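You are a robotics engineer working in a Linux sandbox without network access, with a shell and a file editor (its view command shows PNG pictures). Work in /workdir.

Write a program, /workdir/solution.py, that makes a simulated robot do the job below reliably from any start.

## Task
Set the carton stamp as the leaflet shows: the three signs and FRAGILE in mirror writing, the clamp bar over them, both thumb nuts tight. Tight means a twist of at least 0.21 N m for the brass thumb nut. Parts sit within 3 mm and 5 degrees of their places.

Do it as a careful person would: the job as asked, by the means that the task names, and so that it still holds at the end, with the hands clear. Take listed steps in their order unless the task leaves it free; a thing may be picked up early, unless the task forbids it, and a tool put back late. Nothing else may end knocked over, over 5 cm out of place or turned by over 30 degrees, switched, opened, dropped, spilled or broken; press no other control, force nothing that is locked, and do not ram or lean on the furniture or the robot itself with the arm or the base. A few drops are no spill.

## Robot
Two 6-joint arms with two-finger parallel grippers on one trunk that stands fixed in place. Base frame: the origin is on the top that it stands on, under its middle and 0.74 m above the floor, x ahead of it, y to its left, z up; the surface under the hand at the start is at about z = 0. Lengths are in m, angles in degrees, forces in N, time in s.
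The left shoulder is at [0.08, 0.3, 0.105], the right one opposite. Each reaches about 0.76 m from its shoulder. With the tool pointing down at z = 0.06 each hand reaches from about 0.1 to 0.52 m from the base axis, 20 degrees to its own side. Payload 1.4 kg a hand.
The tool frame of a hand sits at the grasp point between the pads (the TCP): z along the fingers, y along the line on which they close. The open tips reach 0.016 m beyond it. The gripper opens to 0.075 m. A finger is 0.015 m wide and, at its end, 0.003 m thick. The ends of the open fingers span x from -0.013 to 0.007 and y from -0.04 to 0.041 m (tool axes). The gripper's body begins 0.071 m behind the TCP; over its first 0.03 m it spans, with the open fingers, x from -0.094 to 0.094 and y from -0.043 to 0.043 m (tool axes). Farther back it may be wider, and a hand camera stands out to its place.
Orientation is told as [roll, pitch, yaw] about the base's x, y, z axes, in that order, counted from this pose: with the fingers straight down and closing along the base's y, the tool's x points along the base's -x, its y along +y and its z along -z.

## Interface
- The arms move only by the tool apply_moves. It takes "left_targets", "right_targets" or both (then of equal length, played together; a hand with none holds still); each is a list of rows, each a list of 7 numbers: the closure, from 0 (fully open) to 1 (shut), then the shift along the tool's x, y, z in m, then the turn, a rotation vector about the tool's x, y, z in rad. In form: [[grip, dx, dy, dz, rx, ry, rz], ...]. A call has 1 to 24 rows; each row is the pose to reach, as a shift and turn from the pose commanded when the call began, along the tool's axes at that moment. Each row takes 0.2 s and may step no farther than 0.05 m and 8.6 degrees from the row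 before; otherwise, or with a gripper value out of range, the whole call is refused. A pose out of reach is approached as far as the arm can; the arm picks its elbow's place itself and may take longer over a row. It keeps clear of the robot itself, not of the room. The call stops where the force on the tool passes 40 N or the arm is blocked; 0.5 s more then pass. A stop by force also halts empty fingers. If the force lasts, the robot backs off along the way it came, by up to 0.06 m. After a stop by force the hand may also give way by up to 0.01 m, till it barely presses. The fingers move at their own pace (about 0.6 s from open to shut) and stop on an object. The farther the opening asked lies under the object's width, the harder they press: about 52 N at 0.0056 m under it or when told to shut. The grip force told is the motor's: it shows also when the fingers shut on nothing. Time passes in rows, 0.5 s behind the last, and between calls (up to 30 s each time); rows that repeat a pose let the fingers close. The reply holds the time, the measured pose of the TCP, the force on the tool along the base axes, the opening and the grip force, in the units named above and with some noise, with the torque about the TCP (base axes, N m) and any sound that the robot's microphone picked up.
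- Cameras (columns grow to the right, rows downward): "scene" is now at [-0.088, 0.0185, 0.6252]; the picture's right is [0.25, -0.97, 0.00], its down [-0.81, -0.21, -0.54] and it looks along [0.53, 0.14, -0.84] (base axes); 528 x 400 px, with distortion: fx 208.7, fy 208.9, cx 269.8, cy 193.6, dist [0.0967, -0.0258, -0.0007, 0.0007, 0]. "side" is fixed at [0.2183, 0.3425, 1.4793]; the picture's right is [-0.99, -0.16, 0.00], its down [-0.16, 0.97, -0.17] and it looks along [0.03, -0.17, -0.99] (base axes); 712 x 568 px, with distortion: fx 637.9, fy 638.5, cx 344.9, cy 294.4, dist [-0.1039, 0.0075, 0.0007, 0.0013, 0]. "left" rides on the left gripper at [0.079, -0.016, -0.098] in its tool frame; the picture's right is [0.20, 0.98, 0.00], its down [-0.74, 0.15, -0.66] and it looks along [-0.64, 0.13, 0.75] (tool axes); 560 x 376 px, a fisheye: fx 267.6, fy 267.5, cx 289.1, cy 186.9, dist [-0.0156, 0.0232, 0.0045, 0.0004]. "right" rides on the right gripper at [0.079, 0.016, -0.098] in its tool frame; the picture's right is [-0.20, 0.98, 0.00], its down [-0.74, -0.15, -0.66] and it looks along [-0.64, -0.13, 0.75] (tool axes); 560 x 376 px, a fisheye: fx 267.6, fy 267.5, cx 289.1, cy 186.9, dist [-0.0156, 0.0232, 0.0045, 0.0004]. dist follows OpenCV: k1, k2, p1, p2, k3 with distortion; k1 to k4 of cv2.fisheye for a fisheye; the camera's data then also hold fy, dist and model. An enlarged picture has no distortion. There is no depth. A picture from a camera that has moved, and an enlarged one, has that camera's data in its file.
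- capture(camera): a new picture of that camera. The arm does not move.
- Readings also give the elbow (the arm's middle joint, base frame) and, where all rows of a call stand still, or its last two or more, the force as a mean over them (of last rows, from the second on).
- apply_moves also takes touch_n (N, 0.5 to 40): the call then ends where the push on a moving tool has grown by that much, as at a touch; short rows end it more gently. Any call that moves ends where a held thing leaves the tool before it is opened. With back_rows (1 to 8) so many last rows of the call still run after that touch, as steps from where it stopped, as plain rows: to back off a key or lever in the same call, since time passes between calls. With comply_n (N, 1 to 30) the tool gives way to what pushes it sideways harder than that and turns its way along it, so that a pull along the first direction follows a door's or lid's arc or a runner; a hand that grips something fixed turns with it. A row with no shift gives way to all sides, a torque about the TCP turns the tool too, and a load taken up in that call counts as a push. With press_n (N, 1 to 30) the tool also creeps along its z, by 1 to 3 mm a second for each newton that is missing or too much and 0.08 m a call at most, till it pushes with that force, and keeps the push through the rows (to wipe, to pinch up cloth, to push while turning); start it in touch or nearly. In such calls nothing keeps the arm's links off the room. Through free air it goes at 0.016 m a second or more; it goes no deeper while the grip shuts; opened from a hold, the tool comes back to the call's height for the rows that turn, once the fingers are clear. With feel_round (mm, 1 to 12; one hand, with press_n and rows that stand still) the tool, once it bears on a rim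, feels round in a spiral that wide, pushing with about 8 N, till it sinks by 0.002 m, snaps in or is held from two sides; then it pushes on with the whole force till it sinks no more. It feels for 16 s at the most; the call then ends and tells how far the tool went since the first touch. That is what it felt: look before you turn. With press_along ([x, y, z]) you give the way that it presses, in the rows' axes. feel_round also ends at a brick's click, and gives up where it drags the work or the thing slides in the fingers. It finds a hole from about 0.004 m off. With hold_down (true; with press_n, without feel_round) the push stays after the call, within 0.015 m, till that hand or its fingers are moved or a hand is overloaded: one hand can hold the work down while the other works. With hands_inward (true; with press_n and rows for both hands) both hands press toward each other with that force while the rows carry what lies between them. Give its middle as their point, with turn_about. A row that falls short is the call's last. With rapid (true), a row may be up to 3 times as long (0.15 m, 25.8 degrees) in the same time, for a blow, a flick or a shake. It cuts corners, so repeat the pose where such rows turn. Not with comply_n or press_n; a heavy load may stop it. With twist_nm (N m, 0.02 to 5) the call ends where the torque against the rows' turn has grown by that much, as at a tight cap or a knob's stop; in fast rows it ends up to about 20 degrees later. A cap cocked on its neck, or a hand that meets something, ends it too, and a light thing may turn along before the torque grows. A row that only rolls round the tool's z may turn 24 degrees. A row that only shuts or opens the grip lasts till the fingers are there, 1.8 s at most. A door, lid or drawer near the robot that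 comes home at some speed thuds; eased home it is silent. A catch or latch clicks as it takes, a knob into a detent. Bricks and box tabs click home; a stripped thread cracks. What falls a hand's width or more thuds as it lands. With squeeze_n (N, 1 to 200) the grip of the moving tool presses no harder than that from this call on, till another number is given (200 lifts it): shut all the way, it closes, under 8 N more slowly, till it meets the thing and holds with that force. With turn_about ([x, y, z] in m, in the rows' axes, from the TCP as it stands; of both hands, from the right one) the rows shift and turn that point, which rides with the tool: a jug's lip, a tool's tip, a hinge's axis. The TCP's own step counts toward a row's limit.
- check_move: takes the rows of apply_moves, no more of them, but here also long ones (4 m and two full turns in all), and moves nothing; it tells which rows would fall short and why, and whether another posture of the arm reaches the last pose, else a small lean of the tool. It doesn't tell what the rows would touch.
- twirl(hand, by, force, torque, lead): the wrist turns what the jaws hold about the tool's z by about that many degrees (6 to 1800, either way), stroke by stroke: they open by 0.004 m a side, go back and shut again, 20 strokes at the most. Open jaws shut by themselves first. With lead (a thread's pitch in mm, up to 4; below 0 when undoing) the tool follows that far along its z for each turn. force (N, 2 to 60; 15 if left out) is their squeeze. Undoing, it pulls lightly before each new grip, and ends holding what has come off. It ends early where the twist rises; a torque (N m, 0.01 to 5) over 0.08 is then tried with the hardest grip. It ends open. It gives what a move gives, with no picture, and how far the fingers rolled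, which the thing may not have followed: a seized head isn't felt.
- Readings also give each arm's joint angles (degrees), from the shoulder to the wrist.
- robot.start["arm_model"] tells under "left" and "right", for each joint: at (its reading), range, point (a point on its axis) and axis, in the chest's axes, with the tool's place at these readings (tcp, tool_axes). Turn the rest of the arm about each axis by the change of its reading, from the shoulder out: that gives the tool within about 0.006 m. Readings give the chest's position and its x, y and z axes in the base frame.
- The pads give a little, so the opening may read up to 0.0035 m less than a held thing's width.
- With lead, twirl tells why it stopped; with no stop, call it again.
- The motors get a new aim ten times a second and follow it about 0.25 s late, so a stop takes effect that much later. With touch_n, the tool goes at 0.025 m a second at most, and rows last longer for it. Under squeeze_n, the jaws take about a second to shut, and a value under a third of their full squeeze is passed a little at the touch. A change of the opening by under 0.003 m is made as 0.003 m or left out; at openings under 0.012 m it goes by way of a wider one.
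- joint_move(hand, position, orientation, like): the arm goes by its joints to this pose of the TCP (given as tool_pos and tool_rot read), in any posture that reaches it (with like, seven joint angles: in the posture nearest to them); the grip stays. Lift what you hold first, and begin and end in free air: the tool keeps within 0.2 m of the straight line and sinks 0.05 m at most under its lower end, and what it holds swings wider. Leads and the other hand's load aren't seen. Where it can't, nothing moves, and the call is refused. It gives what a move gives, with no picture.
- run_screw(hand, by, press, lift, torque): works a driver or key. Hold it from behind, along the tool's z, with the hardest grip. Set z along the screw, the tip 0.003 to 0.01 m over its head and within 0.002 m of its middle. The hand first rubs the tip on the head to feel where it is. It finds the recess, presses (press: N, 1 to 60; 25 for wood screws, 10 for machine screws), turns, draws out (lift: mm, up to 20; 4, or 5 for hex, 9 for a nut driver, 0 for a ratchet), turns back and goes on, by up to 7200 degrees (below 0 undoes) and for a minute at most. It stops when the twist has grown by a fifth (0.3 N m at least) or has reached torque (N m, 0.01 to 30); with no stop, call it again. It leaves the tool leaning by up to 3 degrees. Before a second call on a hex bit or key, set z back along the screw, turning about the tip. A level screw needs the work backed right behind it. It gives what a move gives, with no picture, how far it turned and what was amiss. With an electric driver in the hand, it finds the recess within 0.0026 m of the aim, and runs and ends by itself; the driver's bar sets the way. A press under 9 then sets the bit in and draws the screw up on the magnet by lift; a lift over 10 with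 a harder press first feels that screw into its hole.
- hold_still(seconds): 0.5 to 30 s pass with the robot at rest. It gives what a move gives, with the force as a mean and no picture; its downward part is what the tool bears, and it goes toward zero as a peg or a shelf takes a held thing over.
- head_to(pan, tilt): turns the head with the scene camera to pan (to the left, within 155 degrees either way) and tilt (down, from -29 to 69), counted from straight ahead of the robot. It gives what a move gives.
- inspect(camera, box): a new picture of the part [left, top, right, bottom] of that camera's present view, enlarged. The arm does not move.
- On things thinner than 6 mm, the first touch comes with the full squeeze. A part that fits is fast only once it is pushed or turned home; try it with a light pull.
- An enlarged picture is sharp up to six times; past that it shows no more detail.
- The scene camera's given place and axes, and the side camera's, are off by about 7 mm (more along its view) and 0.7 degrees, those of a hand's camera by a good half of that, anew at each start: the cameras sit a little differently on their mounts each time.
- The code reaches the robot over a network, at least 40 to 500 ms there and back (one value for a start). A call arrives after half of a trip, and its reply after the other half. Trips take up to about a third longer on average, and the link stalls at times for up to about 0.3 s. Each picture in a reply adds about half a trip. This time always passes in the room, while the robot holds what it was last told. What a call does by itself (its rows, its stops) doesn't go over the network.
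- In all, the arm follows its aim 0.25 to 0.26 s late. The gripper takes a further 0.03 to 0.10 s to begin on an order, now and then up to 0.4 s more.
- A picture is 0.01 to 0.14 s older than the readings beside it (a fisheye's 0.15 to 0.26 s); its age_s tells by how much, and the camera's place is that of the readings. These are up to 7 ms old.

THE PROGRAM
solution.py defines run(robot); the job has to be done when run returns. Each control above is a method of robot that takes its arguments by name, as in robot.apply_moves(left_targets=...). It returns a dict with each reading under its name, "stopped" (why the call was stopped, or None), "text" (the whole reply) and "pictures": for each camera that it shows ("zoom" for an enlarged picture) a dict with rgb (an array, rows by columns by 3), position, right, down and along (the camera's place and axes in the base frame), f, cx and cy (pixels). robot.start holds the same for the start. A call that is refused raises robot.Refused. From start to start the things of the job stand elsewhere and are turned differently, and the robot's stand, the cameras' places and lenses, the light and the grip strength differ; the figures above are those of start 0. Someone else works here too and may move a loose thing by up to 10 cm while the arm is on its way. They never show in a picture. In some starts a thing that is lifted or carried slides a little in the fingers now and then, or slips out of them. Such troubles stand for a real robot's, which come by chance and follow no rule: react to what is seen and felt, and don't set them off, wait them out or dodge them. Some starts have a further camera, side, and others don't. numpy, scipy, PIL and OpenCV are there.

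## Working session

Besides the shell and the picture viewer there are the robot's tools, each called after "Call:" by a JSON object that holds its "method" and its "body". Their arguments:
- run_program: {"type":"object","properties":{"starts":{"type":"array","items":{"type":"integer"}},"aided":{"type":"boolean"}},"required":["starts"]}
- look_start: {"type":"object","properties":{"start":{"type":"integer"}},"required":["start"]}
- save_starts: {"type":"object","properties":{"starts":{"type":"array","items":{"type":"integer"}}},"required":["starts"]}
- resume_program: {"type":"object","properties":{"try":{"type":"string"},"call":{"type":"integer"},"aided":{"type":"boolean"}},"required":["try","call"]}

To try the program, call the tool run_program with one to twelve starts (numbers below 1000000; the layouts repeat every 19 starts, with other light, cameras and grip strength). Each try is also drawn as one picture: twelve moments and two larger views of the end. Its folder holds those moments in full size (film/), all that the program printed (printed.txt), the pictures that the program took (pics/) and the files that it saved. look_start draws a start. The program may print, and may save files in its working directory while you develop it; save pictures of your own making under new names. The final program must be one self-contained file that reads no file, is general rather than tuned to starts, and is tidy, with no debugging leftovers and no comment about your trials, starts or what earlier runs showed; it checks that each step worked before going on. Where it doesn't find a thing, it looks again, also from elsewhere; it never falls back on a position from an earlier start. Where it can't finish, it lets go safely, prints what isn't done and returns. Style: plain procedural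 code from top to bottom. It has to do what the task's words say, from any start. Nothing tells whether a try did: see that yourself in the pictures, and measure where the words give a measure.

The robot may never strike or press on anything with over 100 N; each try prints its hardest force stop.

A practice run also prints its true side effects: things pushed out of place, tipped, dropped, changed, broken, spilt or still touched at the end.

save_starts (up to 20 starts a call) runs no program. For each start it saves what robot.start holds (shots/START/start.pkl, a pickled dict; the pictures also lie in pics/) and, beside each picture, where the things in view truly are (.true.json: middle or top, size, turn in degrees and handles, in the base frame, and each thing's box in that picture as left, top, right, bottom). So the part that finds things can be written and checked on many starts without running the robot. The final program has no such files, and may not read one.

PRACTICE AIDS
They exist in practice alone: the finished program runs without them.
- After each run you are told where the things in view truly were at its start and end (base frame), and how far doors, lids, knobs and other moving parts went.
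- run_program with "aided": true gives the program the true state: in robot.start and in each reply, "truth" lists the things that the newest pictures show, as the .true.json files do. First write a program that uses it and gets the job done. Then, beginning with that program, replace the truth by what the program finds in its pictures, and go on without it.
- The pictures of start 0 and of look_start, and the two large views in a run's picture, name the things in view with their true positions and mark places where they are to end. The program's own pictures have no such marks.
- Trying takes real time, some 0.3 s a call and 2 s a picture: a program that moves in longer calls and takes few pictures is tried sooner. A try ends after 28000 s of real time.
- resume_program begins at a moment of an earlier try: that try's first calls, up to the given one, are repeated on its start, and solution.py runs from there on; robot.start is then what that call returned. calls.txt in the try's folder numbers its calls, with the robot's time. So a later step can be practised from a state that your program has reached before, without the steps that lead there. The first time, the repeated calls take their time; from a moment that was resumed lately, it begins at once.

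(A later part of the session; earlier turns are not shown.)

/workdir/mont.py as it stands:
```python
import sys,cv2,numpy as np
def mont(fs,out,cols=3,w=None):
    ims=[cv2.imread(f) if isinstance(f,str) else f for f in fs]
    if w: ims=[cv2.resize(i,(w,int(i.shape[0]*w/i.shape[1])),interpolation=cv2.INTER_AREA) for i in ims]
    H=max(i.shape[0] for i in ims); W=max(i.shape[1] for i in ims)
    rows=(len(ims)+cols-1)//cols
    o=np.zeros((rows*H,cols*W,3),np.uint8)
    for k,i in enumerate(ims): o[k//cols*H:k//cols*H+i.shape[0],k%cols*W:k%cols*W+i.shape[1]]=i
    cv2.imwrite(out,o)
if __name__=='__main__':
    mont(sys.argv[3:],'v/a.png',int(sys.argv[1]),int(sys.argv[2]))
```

Call:
{"method": "run_program", "body": {"starts": [15], "aided": true}}

```text
start 15: the program ran to its end; ended at 60 s after 53 calls; force stops 0; side effects: none; picture: runs/009_start15/film.png
truly, at the start (base frame, m): letter f type block middle [0.365, 0.208, 0.014], turned -25.0 degrees; letter r type block middle [0.149, 0.073, 0.014], turned 81.0 degrees; letter a type block middle [0.212, 0.064, 0.014], turned 7.0 degrees; letter g type block middle [0.321, 0.409, 0.014], turned 138.0 degrees; letter i type block middle [0.332, 0.156, 0.014], turned 101.0 degrees; letter l type block middle [0.392, 0.264, 0.014], turned -134.0 degrees; letter e type block middle [0.154, 0.139, 0.014], turned -129.0 degrees; arrows type block middle [0.364, -0.388, 0.014], turned 126.0 degrees; umbrella type block middle [0.236, -0.249, 0.014], turned -168.0 degrees; glass type block middle [0.484, -0.353, 0.014], turned 164.0 degrees; clamp bar middle [0.471, 0.045, 0.009], turned -104.0 degrees; brass thumb nut middle [0.319, -0.316, 0.006], turned -26.0 degrees; brass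 thumb nut middle [0.444, -0.269, 0.006], turned 142.0 degrees; letter k type block middle [0.407, 0.31, 0.014], turned -90.0 degrees; letter p type block middle [0.275, 0.244, 0.014], turned 0.0 degrees; type setting chart middle [0.643, -0.31, 0.107], turned -100.0 degrees
truly, at the end (base frame, m): letter f type block middle [0.365, 0.208, 0.014], turned -25.0 degrees; letter r type block middle [0.149, 0.073, 0.014], turned 81.0 degrees; letter a type block middle [0.212, 0.064, 0.014], turned 7.0 degrees; letter g type block middle [0.321, 0.409, 0.014], turned 138.0 degrees; letter i type block middle [0.332, 0.156, 0.014], turned 101.0 degrees; letter l type block middle [0.392, 0.264, 0.014], turned -134.0 degrees; letter e type block middle [0.154, 0.139, 0.014], turned -129.0 degrees; arrows type block middle [0.364, -0.388, 0.014], turned 126.0 degrees; umbrella type block middle [0.236, -0.249, 0.014], turned -168.0 degrees; glass type block middle [0.484, -0.353, 0.014], turned 164.0 degrees; clamp bar middle [0.457, 0.126, 0.009], turned -104.0 degrees; brass thumb nut middle [0.319, -0.316, 0.006], turned -26.0 degrees; brass thumb nut middle [0.444, -0.269, 0.006], turned 142.0 degrees; letter k type block middle [0.407, 0.31, 0.014], turned -90.0 degrees; letter p type block middle [0.275, 0.244, 0.014], turned 0.0 degrees; type setting chart middle [0.643, -0.31, 0.107], turned -100.0 degrees
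jgo err [24.7 -8.6 -6.2]
left 0 t=5.0 p=[0.2446, 0.5113, 0.1138] r=[0.1, 13.4, 37.0] F=[2.8, 2.3, -0.1] M=[0.0, -0.03, 0.02] w=0.075 gf=0.0 stop=None
left 0.467 t=7.7 p=[0.2441, 0.5113, 0.1136] r=[0.1, 13.5, 37.1] F=[3.0, 3.2, 1.0] M=[0.03, -0.06, 0.01] w=0.0399 gf=0.1 stop=None
left 0.733 t=10.4 p=[0.2433, 0.5108, 0.1136] r=[0.0, 13.6, 36.7] F=[2.9, 3.0, 0.0] M=[0.0, -0.04, 0.04] w=0.0199 gf=0.1 stop=None
left 1 t=13.2 p=[0.2432, 0.5107, 0.1136] r=[0.0, 13.6, 36.8] F=[2.4, 1.8, 0.3] M=[0.03, -0.01, 0.01] w=0.0 gf=40.2 stop=None
left 0 t=16.3 p=[0.2431, 0.5107, 0.1136] r=[0.0, 13.6, 36.8] F=[1.8, 1.8, 0.0] M=[0.03, -0.05, 0.02] w=0.075 gf=0.0 stop=None
jgo err [23.8  8.6 -6.4]
right 0 t=22.0 p=[0.2437, -0.5114, 0.1136] r=[0.0, 13.6, -36.9] F=[2.7, -2.5, 1.2] M=[-0.02, -0.02, -0.06] w=0.075 gf=0.1 stop=None
right 0.467 t=24.7 p=[0.2432, -0.5108, 0.1138] r=[0.0, 13.8, -36.8] F=[2.7, -2.4, 0.5] M=[-0.02, -0.01, -0.04] w=0.0399 gf=0.0 stop=None
right 0.733 t=27.4 p=[0.2433, -0.5106, 0.1138] r=[0.0, 13.8, -36.7] F=[2.5, -2.2, 1.2] M=[0.03, -0.01, 0.02] w=0.0199 gf=0.0 stop=None
right 1 t=30.2 p=[0.2433, -0.5105, 0.1138] r=[0.0, 13.8, -36.7] F=[3.2, -1.2, -0.2] M=[0.01, -0.05, 0.01] w=0.0 gf=40.9 stop=None
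right 0 t=33.1 p=[0.2427, -0.5102, 0.1142] r=[0.0, 13.8, -36.7] F=[2.1, -2.6, 1.2] M=[0.02, 0.01, -0.01] w=0.0743 gf=0.1 stop=None
m -99
m -99
m -59.972458314135565
m -99
jgo err [20.4 10.3 -3.9]
[0.45480771 0.05858695 0.07887037] 32.069868438032614
jgo err [ -8.4 -18.5  -5.5]
[0.48734573 0.17258394 0.07644295] 26.521938014326977
jgo err [ -0.4 -27.1  -2.5]
[0.30816085 0.11052781 0.09529473] 40.429004613066994
jgo err [ -1.7 -12.  -10.4]
[0.26502221 0.02730769 0.08729473] 44.60776729668271
jgo err [-10.2  -6.6 -12.7]
jgo err [ 18.9 -11.9  -3.7]
```

```bash
cd /workdir && ls && cat exlib.py && cat build.sh && wc -l src/*.py
```

```text
__pycache__
blk1.py
blk2.py
blk3.py
blk4.py
build.sh
ch1.py
core.py
dev_truth.py
dv.py
exlib.py
fit.py
geo.py
km.py
mont.py
pics
runs
shots
solution.py
src
start0
v
import cv2, numpy as np, time, os, pickle
from scipy.spatial.transform import Rotation as Ro
R0=np.diag([-1.,1,-1])
def rot(rpy): return Ro.from_euler('xyz',rpy,degrees=True).as_matrix()@R0
def pose(p,R):
    T=np.eye(4); T[:3,:3]=R; T[:3,3]=p; return T
def Rz(a): return Ro.from_euler('z',a,degrees=True).as_matrix()
def Ry(a): return Ro.from_euler('y',a,degrees=True).as_matrix()
def Rx(a): return Ro.from_euler('x',a,degrees=True).as_matrix()
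SIDE={'left':1,'right':-1}
LO=np.array([-148,-88,2,-88,2,-118.]);HI=np.array([173,118,175,88,178,118.])
def fk(h,q):
    s=SIDE[h]; az=-s*q[0]; a=np.radians([q[1],q[1]+q[2]-13.76,q[1]+q[2]+q[3]]); L=np.array([.264,.25225,.074])
    W=np.array([.06,.3*s,.105])+Rz(az)@[.02+L@np.sin(a),0,L@np.cos(a)]
    R=Rz(az)@Ry(q[1]+q[2]+q[3]-180)@Rx(s*(q[4]-90))@Rz(s*q[5])@R0
    return pose(W-R@[-.044,0,-.1663],R)
def ik(h,T):
    s=SIDE[h]; W=T[:3,3]+T[:3,:3]@[-.044,0,-.1663]-[.06,.3*s,.105]
    az=np.degrees(np.arctan2(W[1],W[0])); p,r,y=Ro.from_matrix(Rz(-az)@T[:3,:3]@R0).as_euler('YXZ',degrees=True)
    u=np.hypot(W[0],W[1])-.02+.074*np.sin(np.radians(p)); v=W[2]+.074*np.cos(np.radians(p))
    d=np.hypot(u,v); c=(d*d-.264**2-.25225**2)/(2*.264*.25225)
    if abs(c)>1: return None
    e=np.arccos(c); a1=np.degrees(np.arctan2(u,v)-np.arctan2(.25225*np.sin(e),.264+.25225*c)); q2=np.degrees(e)+13.76
    return np.array([-s*az,a1,q2,p+180-a1-q2,90+s*r,s*y])
def margin(h,T):
    q=ik(h,T)
    return -99 if q is None else min((q-LO).min(),(HI-q).min())
S={'log':[]}
def init(robot):
    S['robot']=robot; S['r']=robot.start; S['g']={'left':0,'right':0}
    S['cmd']={h:read(h) for h in SIDE}
def read(h): return pose(S['r'][h+'_tool_pos'],rot(S['r'][h+'_tool_rot']))
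def joints(h): return np.delete(S['r'][h+'_joint angles'],2)
def brief(h):
    r=S['r']; return f"t={r['clock']} p={r[h+'_tool_pos']} r={r[h+'_tool_rot']} F={r[h+'_force']} M={r[h+'_torque']} w={r[h+'_grip_width']} gf={r[h+'_grip_force']} stop={r['stopped']}"
def jgo(h,T):
    e=Ro.from_matrix(T[:3,:3]@R0).as_euler('xyz',degrees=True)
    q=ik(h,T)
    S['r']=S['robot'].joint_move(hand=h,position=[float(x) for x in T[:3,3]],orientation=[float(x) for x in e],like=[float(x) for x in np.insert(q,2,0)]); S['cmd'][h]=T
def go(h,T,g=None,step=0.04,rest=1,**kw):
    if g is not None: S['g'][h]=g
    D=np.linalg.inv(S['cmd'][h])@T; d=D[:3,3]; w=Ro.from_matrix(D[:3,:3]).as_rotvec()
    n=int(max(np.linalg.norm(d)/step,np.linalg.norm(w)/0.14))+1
    rows=[[S['g'][h],*(d*k/n),*(w*k/n)] for k in list(range(1,n+1))+[n]*rest]
    S['r']=S['robot'].apply_moves(**{h+'_targets':[[float(x) for x in r] for r in rows]},**kw)
    S['cmd'][h]=T if not S['r']['stopped'] else read(h)
    return S['r']
def snap(h,box=None,tag=None):
    r=S['robot'].capture(camera=h) if box is None else S['robot'].inspect(camera=h,box=[int(b) for b in box])
    p=r['pictures'][h if box is None else 'zoom']
    S['log'].append(dict(p=p,h=h,tag=tag,r={k:v for k,v in S['r'].items() if k not in('pictures',)},truth=r.get('truth'),cmd=S['cmd'].get(h)))
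    return p
def save(): pickle.dump(S['log'],open('log.pkl','wb'))
def qrows(h,qs,g=None,**kw):
    if g is not None: S['g'][h]=g
    rows=[]; Ci=np.linalg.inv(S['cmd'][h])
    for q in qs:
        T=fk(h,q); D=Ci@T; rows.append([float(x) for x in [S['g'][h],*D[:3,3],*Ro.from_matrix(D[:3,:3]).as_rotvec()]])
    S['r']=S['robot'].apply_moves(**{h+'_targets':rows},**kw); S['cmd'][h]=T
    return S['r']
def up(T,d):
    T=T.copy(); T[2,3]+=d; return T
def jgo(h,T):
    q0=ik(h,S['cmd'][h]); q1=ik(h,T); n=int(max(abs(q1-q0).max(),abs((q1-q0)[0]*SIDE[h]-(q1-q0)[5]*SIDE[h]))/5)+2
    qs=[q0+(q1-q0)*k/n for k in range(1,n+1)]
    for i in range(0,n,20):
        qrows(h,qs[i:i+20]); 
        if S['r']['stopped']: print('STOP',S['r']['stopped'])
    print('jgo err',np.round((read(h)-T)[:3,3]*1000,1))
#!/bin/sh
cd /workdir && python3 - <<'P'
import glob
open('core.py','w').write('\n'.join(open(f).read().rstrip('\n')+'\n\n' for f in sorted(glob.glob('src/p*.py'))).rstrip('\n')+'\n')
P
   17 src/p1_head.py
   25 src/p2_shapes.py
  278 src/p3_math.py
   54 src/p4_models.py
  374 total
```

```bash
cd /workdir && cat src/p1_head.py src/p3_math.py src/p4_models.py && cat dv.py
```

```text
"""Sets the carton stamp: three signs, FRAGILE, the clamp bar and two thumb nuts.

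The head camera finds the parts. Each arm measures its own errors against the type chase, and
every grasp and every insertion is aimed with the hand camera by fitting the part's known shape
to the edges in the picture. Lengths are in m and angles in degrees unless said otherwise.
"""
import itertools

import cv2
import numpy as np
from numpy.linalg import inv, norm
from scipy.optimize import least_squares
from scipy.spatial import ConvexHull
from scipy.spatial.transform import Rotation

MM = 0.001

# ---------------------------------------------------------------- poses and cameras


def turn(axis, degrees):
    """Rotation matrix about the axis "x", "y" or "z"."""
    return cv2.Rodrigues(np.eye(3)["xyz".index(axis)] * np.radians(degrees))[0]


def pose(position=(0, 0, 0), rotation=np.eye(3)):
    frame = np.eye(4)
    frame[:3, :3] = rotation
    frame[:3, 3] = position
    return frame


def flat_pose(x, y, yaw=0.0, z=0.0):
    return pose((x, y, z), turn("z", yaw))


def yaw_of(frame):
    return np.degrees(np.arctan2(frame[1, 0] - frame[0, 1], frame[0, 0] + frame[1, 1]))


def tilt_of(frame):
    return np.degrees(np.arccos(np.clip(frame[2, 2], -1, 1)))


def wrap(degrees, period=360):
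    return (degrees + period / 2) % period - period / 2


def raised(frame, height):
    return pose((0, 0, height)) @ frame


def from_vector(vector):
    """Pose from a shift and a rotation vector in rad."""
    return pose(vector[:3], cv2.Rodrigues(np.array(vector[3:], float))[0])


def to_vector(frame):
    return np.r_[frame[:3, 3], Rotation.from_matrix(frame[:3, :3]).as_rotvec()]


def place(frame, points):
    return np.asarray(points) @ frame[:3, :3].T + frame[:3, 3]


def unit(vectors):
    return vectors / (norm(vectors, axis=-1, keepdims=True) + 1e-12)


def camera_pose(picture):
    """The camera's pose in the base frame as the robot tells it."""
    axes = np.array([picture["right"], picture["down"], picture["along"]]).T
    return pose(picture["position"], Rotation.from_matrix(axes).as_matrix())


def project(picture, points):
    """Pixels of points that are given in the camera's frame."""
    x, y, z = points[..., 0], points[..., 1], points[..., 2]
    if picture.get("model") == "fisheye":
        k = picture["dist"]
        radius = np.hypot(x, y) + 1e-12
        angle = np.arctan2(radius, z)
        a2 = angle * angle
        scale = angle * (1 + a2 * (k[0] + a2 * (k[1] + a2 * (k[2] + a2 * k[3])))) / radius
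        a, b = x * scale, y * scale
    else:
        a, b = x / np.maximum(z, 1e-4), y / np.maximum(z, 1e-4)
        if picture.get("model") == "radial":
            k = picture["dist"]
            r2 = np.minimum(a * a + b * b, 3.5)
            scale = 1 + r2 * (k[0] + r2 * (k[1] + r2 * k[4]))
            a, b = (a * scale + 2 * k[2] * a * b + k[3] * (r2 + 2 * a * a),
                    b * scale + k[2] * (r2 + 2 * b * b) + 2 * k[3] * a * b)
    return np.stack([picture["f"] * a + picture["cx"],
                     picture.get("fy", picture["f"]) * b + picture["cy"]], -1)


def in_picture(picture, pixels, border=3):
    height, width = picture["rgb"].shape[:2]
    u, v = pixels[..., 0], pixels[..., 1]
    inside = (u > border) & (v > border) & (u < width - 1 - border) & (v < height - 1 - border)
    if picture.get("model") == "fisheye":
        inside &= np.hypot(u - picture["cx"], v - picture["cy"]) < 1.04 * picture["f"]
    return inside


def smoothed(picture):
    if "smooth" not in picture:
        sigma = 0.7 if "model" in picture else 1.0
        picture["smooth"] = cv2.GaussianBlur(picture["rgb"].astype(np.float32), (0, 0), sigma)
    return picture["smooth"]


def sample(image, pixels):
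    pixels = np.clip(pixels, -10, 10000).astype(np.float32)
    return cv2.remap(image, pixels[..., 0], pixels[..., 1], cv2.INTER_LINEAR,
                     borderMode=cv2.BORDER_REPLICATE)


# ---------------------------------------------------------------- fitting shapes to edges
# An edge point is a row: place (3), tangent (3), outward direction (3), the mix of red, green
# and blue that grows outward across the edge (3; zeros for any change), and a weight.

ANY = (0, 0, 0)
BRIGHTER = (0.2, 0.4, 0.4)
DARKER = (-0.33, -0.33, -0.33)
LESS_RED = (-0.3, 1.0, 0.0)
LESS_YELLOW = (-1.2, 0.0, 1.4)


def line_edges(start, end, outward, colour, step, trim=0.0, weight=1.0):
    start, end = np.array(start, float), np.array(end, float)
    length = norm(end - start)
    count = max(round((length - 2 * trim) / step), 1)
    along = trim + (np.arange(count) + 0.5) / count * (length - 2 * trim)
    tangent = (end - start) / length
    rest = np.r_[tangent, outward, colour, weight]
    return np.c_[start + along[:, None] * tangent, np.tile(rest, (count, 1))]


def rectangle_edges(centre, half_x, half_y, colour, step, trim, weight=1.0):
    x, y = np.array([half_x, 0, 0]), np.array([0, half_y, 0])
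    return np.vstack([line_edges(centre + out - side, centre + out + side, unit(out), colour, step,
                                 trim, weight) for out, side in ((x, y), (-x, y), (y, x), (-y, x))])


def circle_edges(centre, radius, colour, count, weight=1.0):
    angles = np.arange(count) * 2 * np.pi / count
    outward = np.c_[np.cos(angles), np.sin(angles), 0 * angles]
    tangent = np.c_[-outward[:, 1], outward[:, 0], 0 * angles]
    rest = np.tile(np.r_[colour, weight], (count, 1))
    return np.c_[centre + radius * outward, tangent, outward, rest]


def box_edges(half, low, high, rounding, eye, colour, step, creases=False, weight=1.0):
    """The outline of a box with rounded edges as seen from eye, on request with its creases."""
    middle = np.array([0, 0, (low + high) / 2])
    core = np.r_[half, (high - low) / 2] - rounding
    found = []
    for a, b, c in ((0, 1, 2), (1, 0, 2), (2, 0, 1)):
        for sign_b, sign_c in itertools.product((-1, 1), repeat=2):
            tangent, face_b, face_c = np.eye(3)[a], np.eye(3)[b] * sign_b, np.eye(3)[c] * sign_c
            centre = middle + face_b * core[b] + face_c * core[c]
            facing = [(eye - centre) @ face > 0 for face in (face_b, face_c)]
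            if facing[0] != facing[1]:
                bulge = unit(np.cross(tangent, eye - centre))
                bulge *= np.sign(bulge @ (face_b + face_c))
                outward, mix = bulge, colour
            elif facing[0] and creases:
                bulge, outward, mix = unit(face_b + face_c), face_b - face_c, ANY
            else:
                continue
            centre = centre + bulge * rounding
            found.append(line_edges(centre - tangent * core[a], centre + tangent * core[a], outward,
                                    mix, step, 0.5 * MM, weight))
    return np.vstack(found)


def moved_edges(frame, edges):
    rotation = frame[:3, :3].T
    return np.c_[place(frame, edges[:, :3]), edges[:, 3:6] @ rotation, edges[:, 6:9] @ rotation,
                 edges[:, 9:]]


def box_corners(low, high):
    return np.array(list(itertools.product(*zip(low, high))), float)


def hidden(points, eye, solids):
    """Which points lie behind or in one of the convex solids, each given by its corners."""
    behind = np.zeros(len(points), bool)
    for corners in solids:
        planes = ConvexHull(corners).equations
        start = points @ planes[:, :3].T + planes[:, 3]
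        rate = (eye - points) @ planes[:, :3].T
        meet = -start / np.where(abs(rate) < 1e-12, 1e-12, rate)
        enter = np.where(rate < 0, meet, 0).max(1)
        leave = np.where(rate >= 0, meet, 1).min(1)
        behind |= np.maximum(enter, 0) < np.minimum(leave, 1)
    return behind


def edge_pixels(picture, edges):
    """Pixels, tangents and outward normals of edges that are given in the camera's frame."""
    pixels = project(picture, edges[:, :3])
    tangents = unit(project(picture, edges[:, :3] + 1e-4 * edges[:, 3:6]) - pixels)
    outward = project(picture, edges[:, :3] + 1e-4 * edges[:, 6:9]) - pixels
    normals = np.c_[tangents[:, 1], -tangents[:, 0]]
    normals[(normals * outward).sum(1) < 0] *= -1
    return pixels, tangents, normals


def edge_strength(change, level, colour):
    """Relative change of colour per pixel, of the kind that each edge point expects."""
    wanted = (change * colour).sum(-1)
    return np.where(colour.any(-1), wanted, norm(change, axis=-1) * 0.58) / (level + 12)


def fit_shape(picture, shape, start, spread, reaches, solids=(), pivot=None, guess=None, faint=0.06):
    """Fits a shape to the edges in a picture.

    shape(eye) gives the edge points seen from eye. start is the expected pose in the camera's
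    frame and spread its uncertainty (3 shifts in m, 3 turns in degrees) about the pivot frame.
    Each of reaches is one search across the edges, in pixels. solids hide what lies behind them.
    The result holds the pose, the share of the edge points that were met, and their number.
    """
    pivot = start if pivot is None else pivot
    local = inv(pivot) @ start
    spread = np.maximum(np.r_[spread[:3], np.radians(spread[3:])], 1e-6)
    state = np.zeros(6) if guess is None else to_vector(inv(pivot) @ guess @ inv(local))
    image = smoothed(picture)
    result = dict(pose=start, share=0.0, met=0.0)
    for reach in reaches:
        frame = pivot @ from_vector(state) @ local
        edges = shape(inv(frame)[:3, 3])
        seen = moved_edges(frame, edges)
        usable = in_picture(picture, project(picture, seen[:, :3]))
        usable &= ~hidden(seen[:, :3], np.zeros(3), solids)
        if usable.sum() < 8:
            return result
        edges, seen = edges[usable], seen[usable]
        pixels, tangents, normals = edge_pixels(picture, seen)
        offsets = np.arange(-reach - 1.5, reach + 1.6, 0.5)
        across = pixels[:, None] + offsets[:, None] * normals[:, None]
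        profile = sum(sample(image, across + k * tangents[:, None]) for k in range(-2, 3)) / 5
        level = profile[:, 2:-2].mean(-1)
        strength = edge_strength((profile[:, 4:] - profile[:, :-4]) / 2, level, edges[:, None, 9:12])
        slope = strength * (level + 12)
        before, here, after = slope[:, :-2], slope[:, 1:-1], slope[:, 2:]
        peaks = (here >= before) & (here > after) & (here > 0)
        places = offsets[3:-3] + 0.25 * (before - after) / np.minimum(before - 2 * here + after, -1e-6)
        quality = np.where(peaks, np.tanh(strength[:, 1:-1] / faint) ** 2, 0)
        points, index = place(local, edges[:, :3]), np.arange(len(edges))
        for width in np.maximum(reach * np.array([0.6, 0.4, 0.3, 0.25]), 0.6):
            shifts = [((project(picture, place(pivot @ from_vector(state + nudge), points)) - pixels)
                       * normals).sum(1) for nudge in np.r_[np.zeros((1, 6)), 1e-5 * np.eye(6)]]
            jacobian = (np.array(shifts[1:]) - shifts[0]).T / 1e-5
            misses = places - shifts[0][:, None]
            matches = quality * np.exp(-0.5 * (misses / width) ** 2)
            best = matches.argmax(1)
            miss, match = misses[index, best], matches[index, best]
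            weights = match * edges[:, 12] / max(width, 1.0) ** 2 / 2
            information = jacobian.T @ (jacobian * weights[:, None]) + np.diag(spread ** -2)
            state = state + np.linalg.solve(information, jacobian.T @ (weights * miss) - state / spread ** 2)
        met = match @ edges[:, 12]
        result = dict(pose=pivot @ from_vector(state) @ local, share=met / edges[:, 12].sum(), met=met,
                      edges=edges, match=match, miss=miss, information=information)
    return result


def likely_turns(picture, edges, reach, count):
    """The turns of the camera that best lay edges (in its frame) on the picture's edges."""
    pixels, _, normals = edge_pixels(picture, edges)
    image = cv2.GaussianBlur(smoothed(picture), (0, 0), 1.3)
    rows, columns = np.indices(image.shape[:2])
    valid = in_picture(picture, np.dstack([columns, rows]))[..., None]
    level = image.mean(-1, keepdims=True) + 12
    border = ((2 * reach + 2,) * 2,) * 2 + ((0, 0),)
    by_u, by_v = (np.pad(cv2.Sobel(image, cv2.CV_32F, *order) / 8 * valid / level, border)
                  for order in ((1, 0), (0, 1)))
    size = 2 * reach + 1
    votes = np.zeros((size, size), np.float32)
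    near = ((pixels > -reach) & (pixels < np.array(image.shape[1::-1]) + reach)).all(1)
    for (u, v), normal, edge in zip(np.round(pixels[near]).astype(int) + reach + 2,
                                    normals[near].astype(np.float32), edges[near].astype(np.float32)):
        change = by_u[v:v + size, u:u + size] * normal[0] + by_v[v:v + size, u:u + size] * normal[1]
        strength = change @ edge[9:12] if edge[9:12].any() else abs(change[..., 1])
        votes += edge[12] * np.clip(strength, -0.025, 0.05)
    turns = []
    for _ in range(count):
        v, u = np.unravel_index(votes.argmax(), votes.shape)
        cv2.circle(votes, (int(u), int(v)), 6, -1e9, -1)
        turns.append(from_vector(np.array([0, 0, 0, reach - v, u - reach, 0]) / picture["f"]))
    return turns

# ---------------------------------------------------------------- the parts' edges


def block_size(name):
    """Half the length and width of the block's foot, and half the length of its top."""
    return np.array((22, 20, 18) if name in SIGNS else (15, 11, 11)) * MM


def glyph_loops(name):
    return [np.array([(up, -right) for right, up in loop]) * MM for loop in GLYPHS[name]]


def glyph_covers(name, points):
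    """Which points of the block's xy plane lie on the glyph."""
    inside = np.zeros(len(points), bool)
    x, y = points[:, :1], points[:, 1:2]
    for loop in glyph_loops(name):
        (x0, y0), (x1, y1) = loop.T, np.roll(loop, -1, 0).T
        crossing = ((y0 > y) != (y1 > y)) & (x < x0 + (y - y0) * (x1 - x0) / (y1 - y0 + 1e-12))
        inside ^= crossing.sum(1) % 2 == 1
    return inside


def behind_glyph(name, points, eye):
    covered = np.zeros(len(points), bool)
    for z in np.linspace(FACE_Z, GLYPH_Z, 4):
        share = (z - points[:, 2:]) / (eye[2] - points[:, 2:])
        covered |= glyph_covers(name, points + share * (eye - points))
    return covered


def block_edges(name, eye, body=1.0):
    """The outline of the raised glyph and, with the weight body, the edges of the wood."""
    half_x, half_y, top_x = block_size(name)
    step = 1.5 * MM if name in SIGNS else 1.0 * MM
    found = []
    for loop in glyph_loops(name):
        for start, end in zip(loop, np.roll(loop, -1, 0)):
            outward = unit(np.array([end[1] - start[1], start[0] - end[0], 0]))
            z = FACE_Z if (eye[:2] - start) @ outward[:2] > 0 else GLYPH_Z
            found.append(line_edges((*start, z), (*end, z), outward, LESS_RED, step, 0.25 * MM))
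    edges = np.vstack(found)
    edges = edges[~behind_glyph(name, edges[:, :3] + 0.5 * MM * edges[:, 6:9], eye)]
    if eye[2] < GLYPH_Z:
        edges = edges[:0]
    if not body:
        return edges
    foot = box_edges((half_x, half_y), 0, SHOULDER_Z, FOOT_ROUND, eye, LESS_YELLOW, step, weight=body)
    top_solid = box_corners((-top_x - 0.3 * MM, -half_y - 0.3 * MM, SHOULDER_Z - 2 * MM),
                            (top_x + 0.3 * MM, half_y + 0.3 * MM, FACE_Z + MM))
    top = box_edges((top_x, half_y), 0, FACE_Z, 0.3 * MM, eye, LESS_YELLOW, step, True, body)
    wood = np.vstack([foot[~hidden(foot[:, :3], eye, [top_solid])], top[top[:, 2] > SHOULDER_Z + MM]])
    return np.vstack([edges, wood[~behind_glyph(name, wood[:, :3], eye)]])

from core import *
import core, pickle
from mont import mont
np.set_printoptions(precision=2,suppress=True,linewidth=200)
def draw(pic,f,scale=2,gain=1.5,im=None,crop=0):
    if im is None: im=cv2.resize(np.clip(pic['rgb'][:,:,::-1]*gain,0,255).astype(np.uint8),None,fx=scale,fy=scale,interpolation=cv2.INTER_CUBIC)
    if 'edges' not in f: return im
    U=project(pic,place(f['pose'],f['edges'][:,:3]))
    for u,w in zip(U,f['match']): cv2.circle(im,(int((u[0]+.5)*scale),int((u[1]+.5)*scale)),1,(0,255,0) if w>.3 else (255,0,255),-1)
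    if crop:
        c=((U.min(0)+U.max(0))/2*scale); im=cv2.getRectSubPix(im,(crop,crop),(float(c[0]),float(c[1])))
    return im
def short(n): return n.split()[1].upper() if n.startswith('letter') else 'nut' if 'nut' in n else 'bar' if 'bar' in n else 'chase' if 'chase' in n else 'chart' if 'chart' in n else 'leaflet' if 'leaflet' in n else n.split()[0]
```

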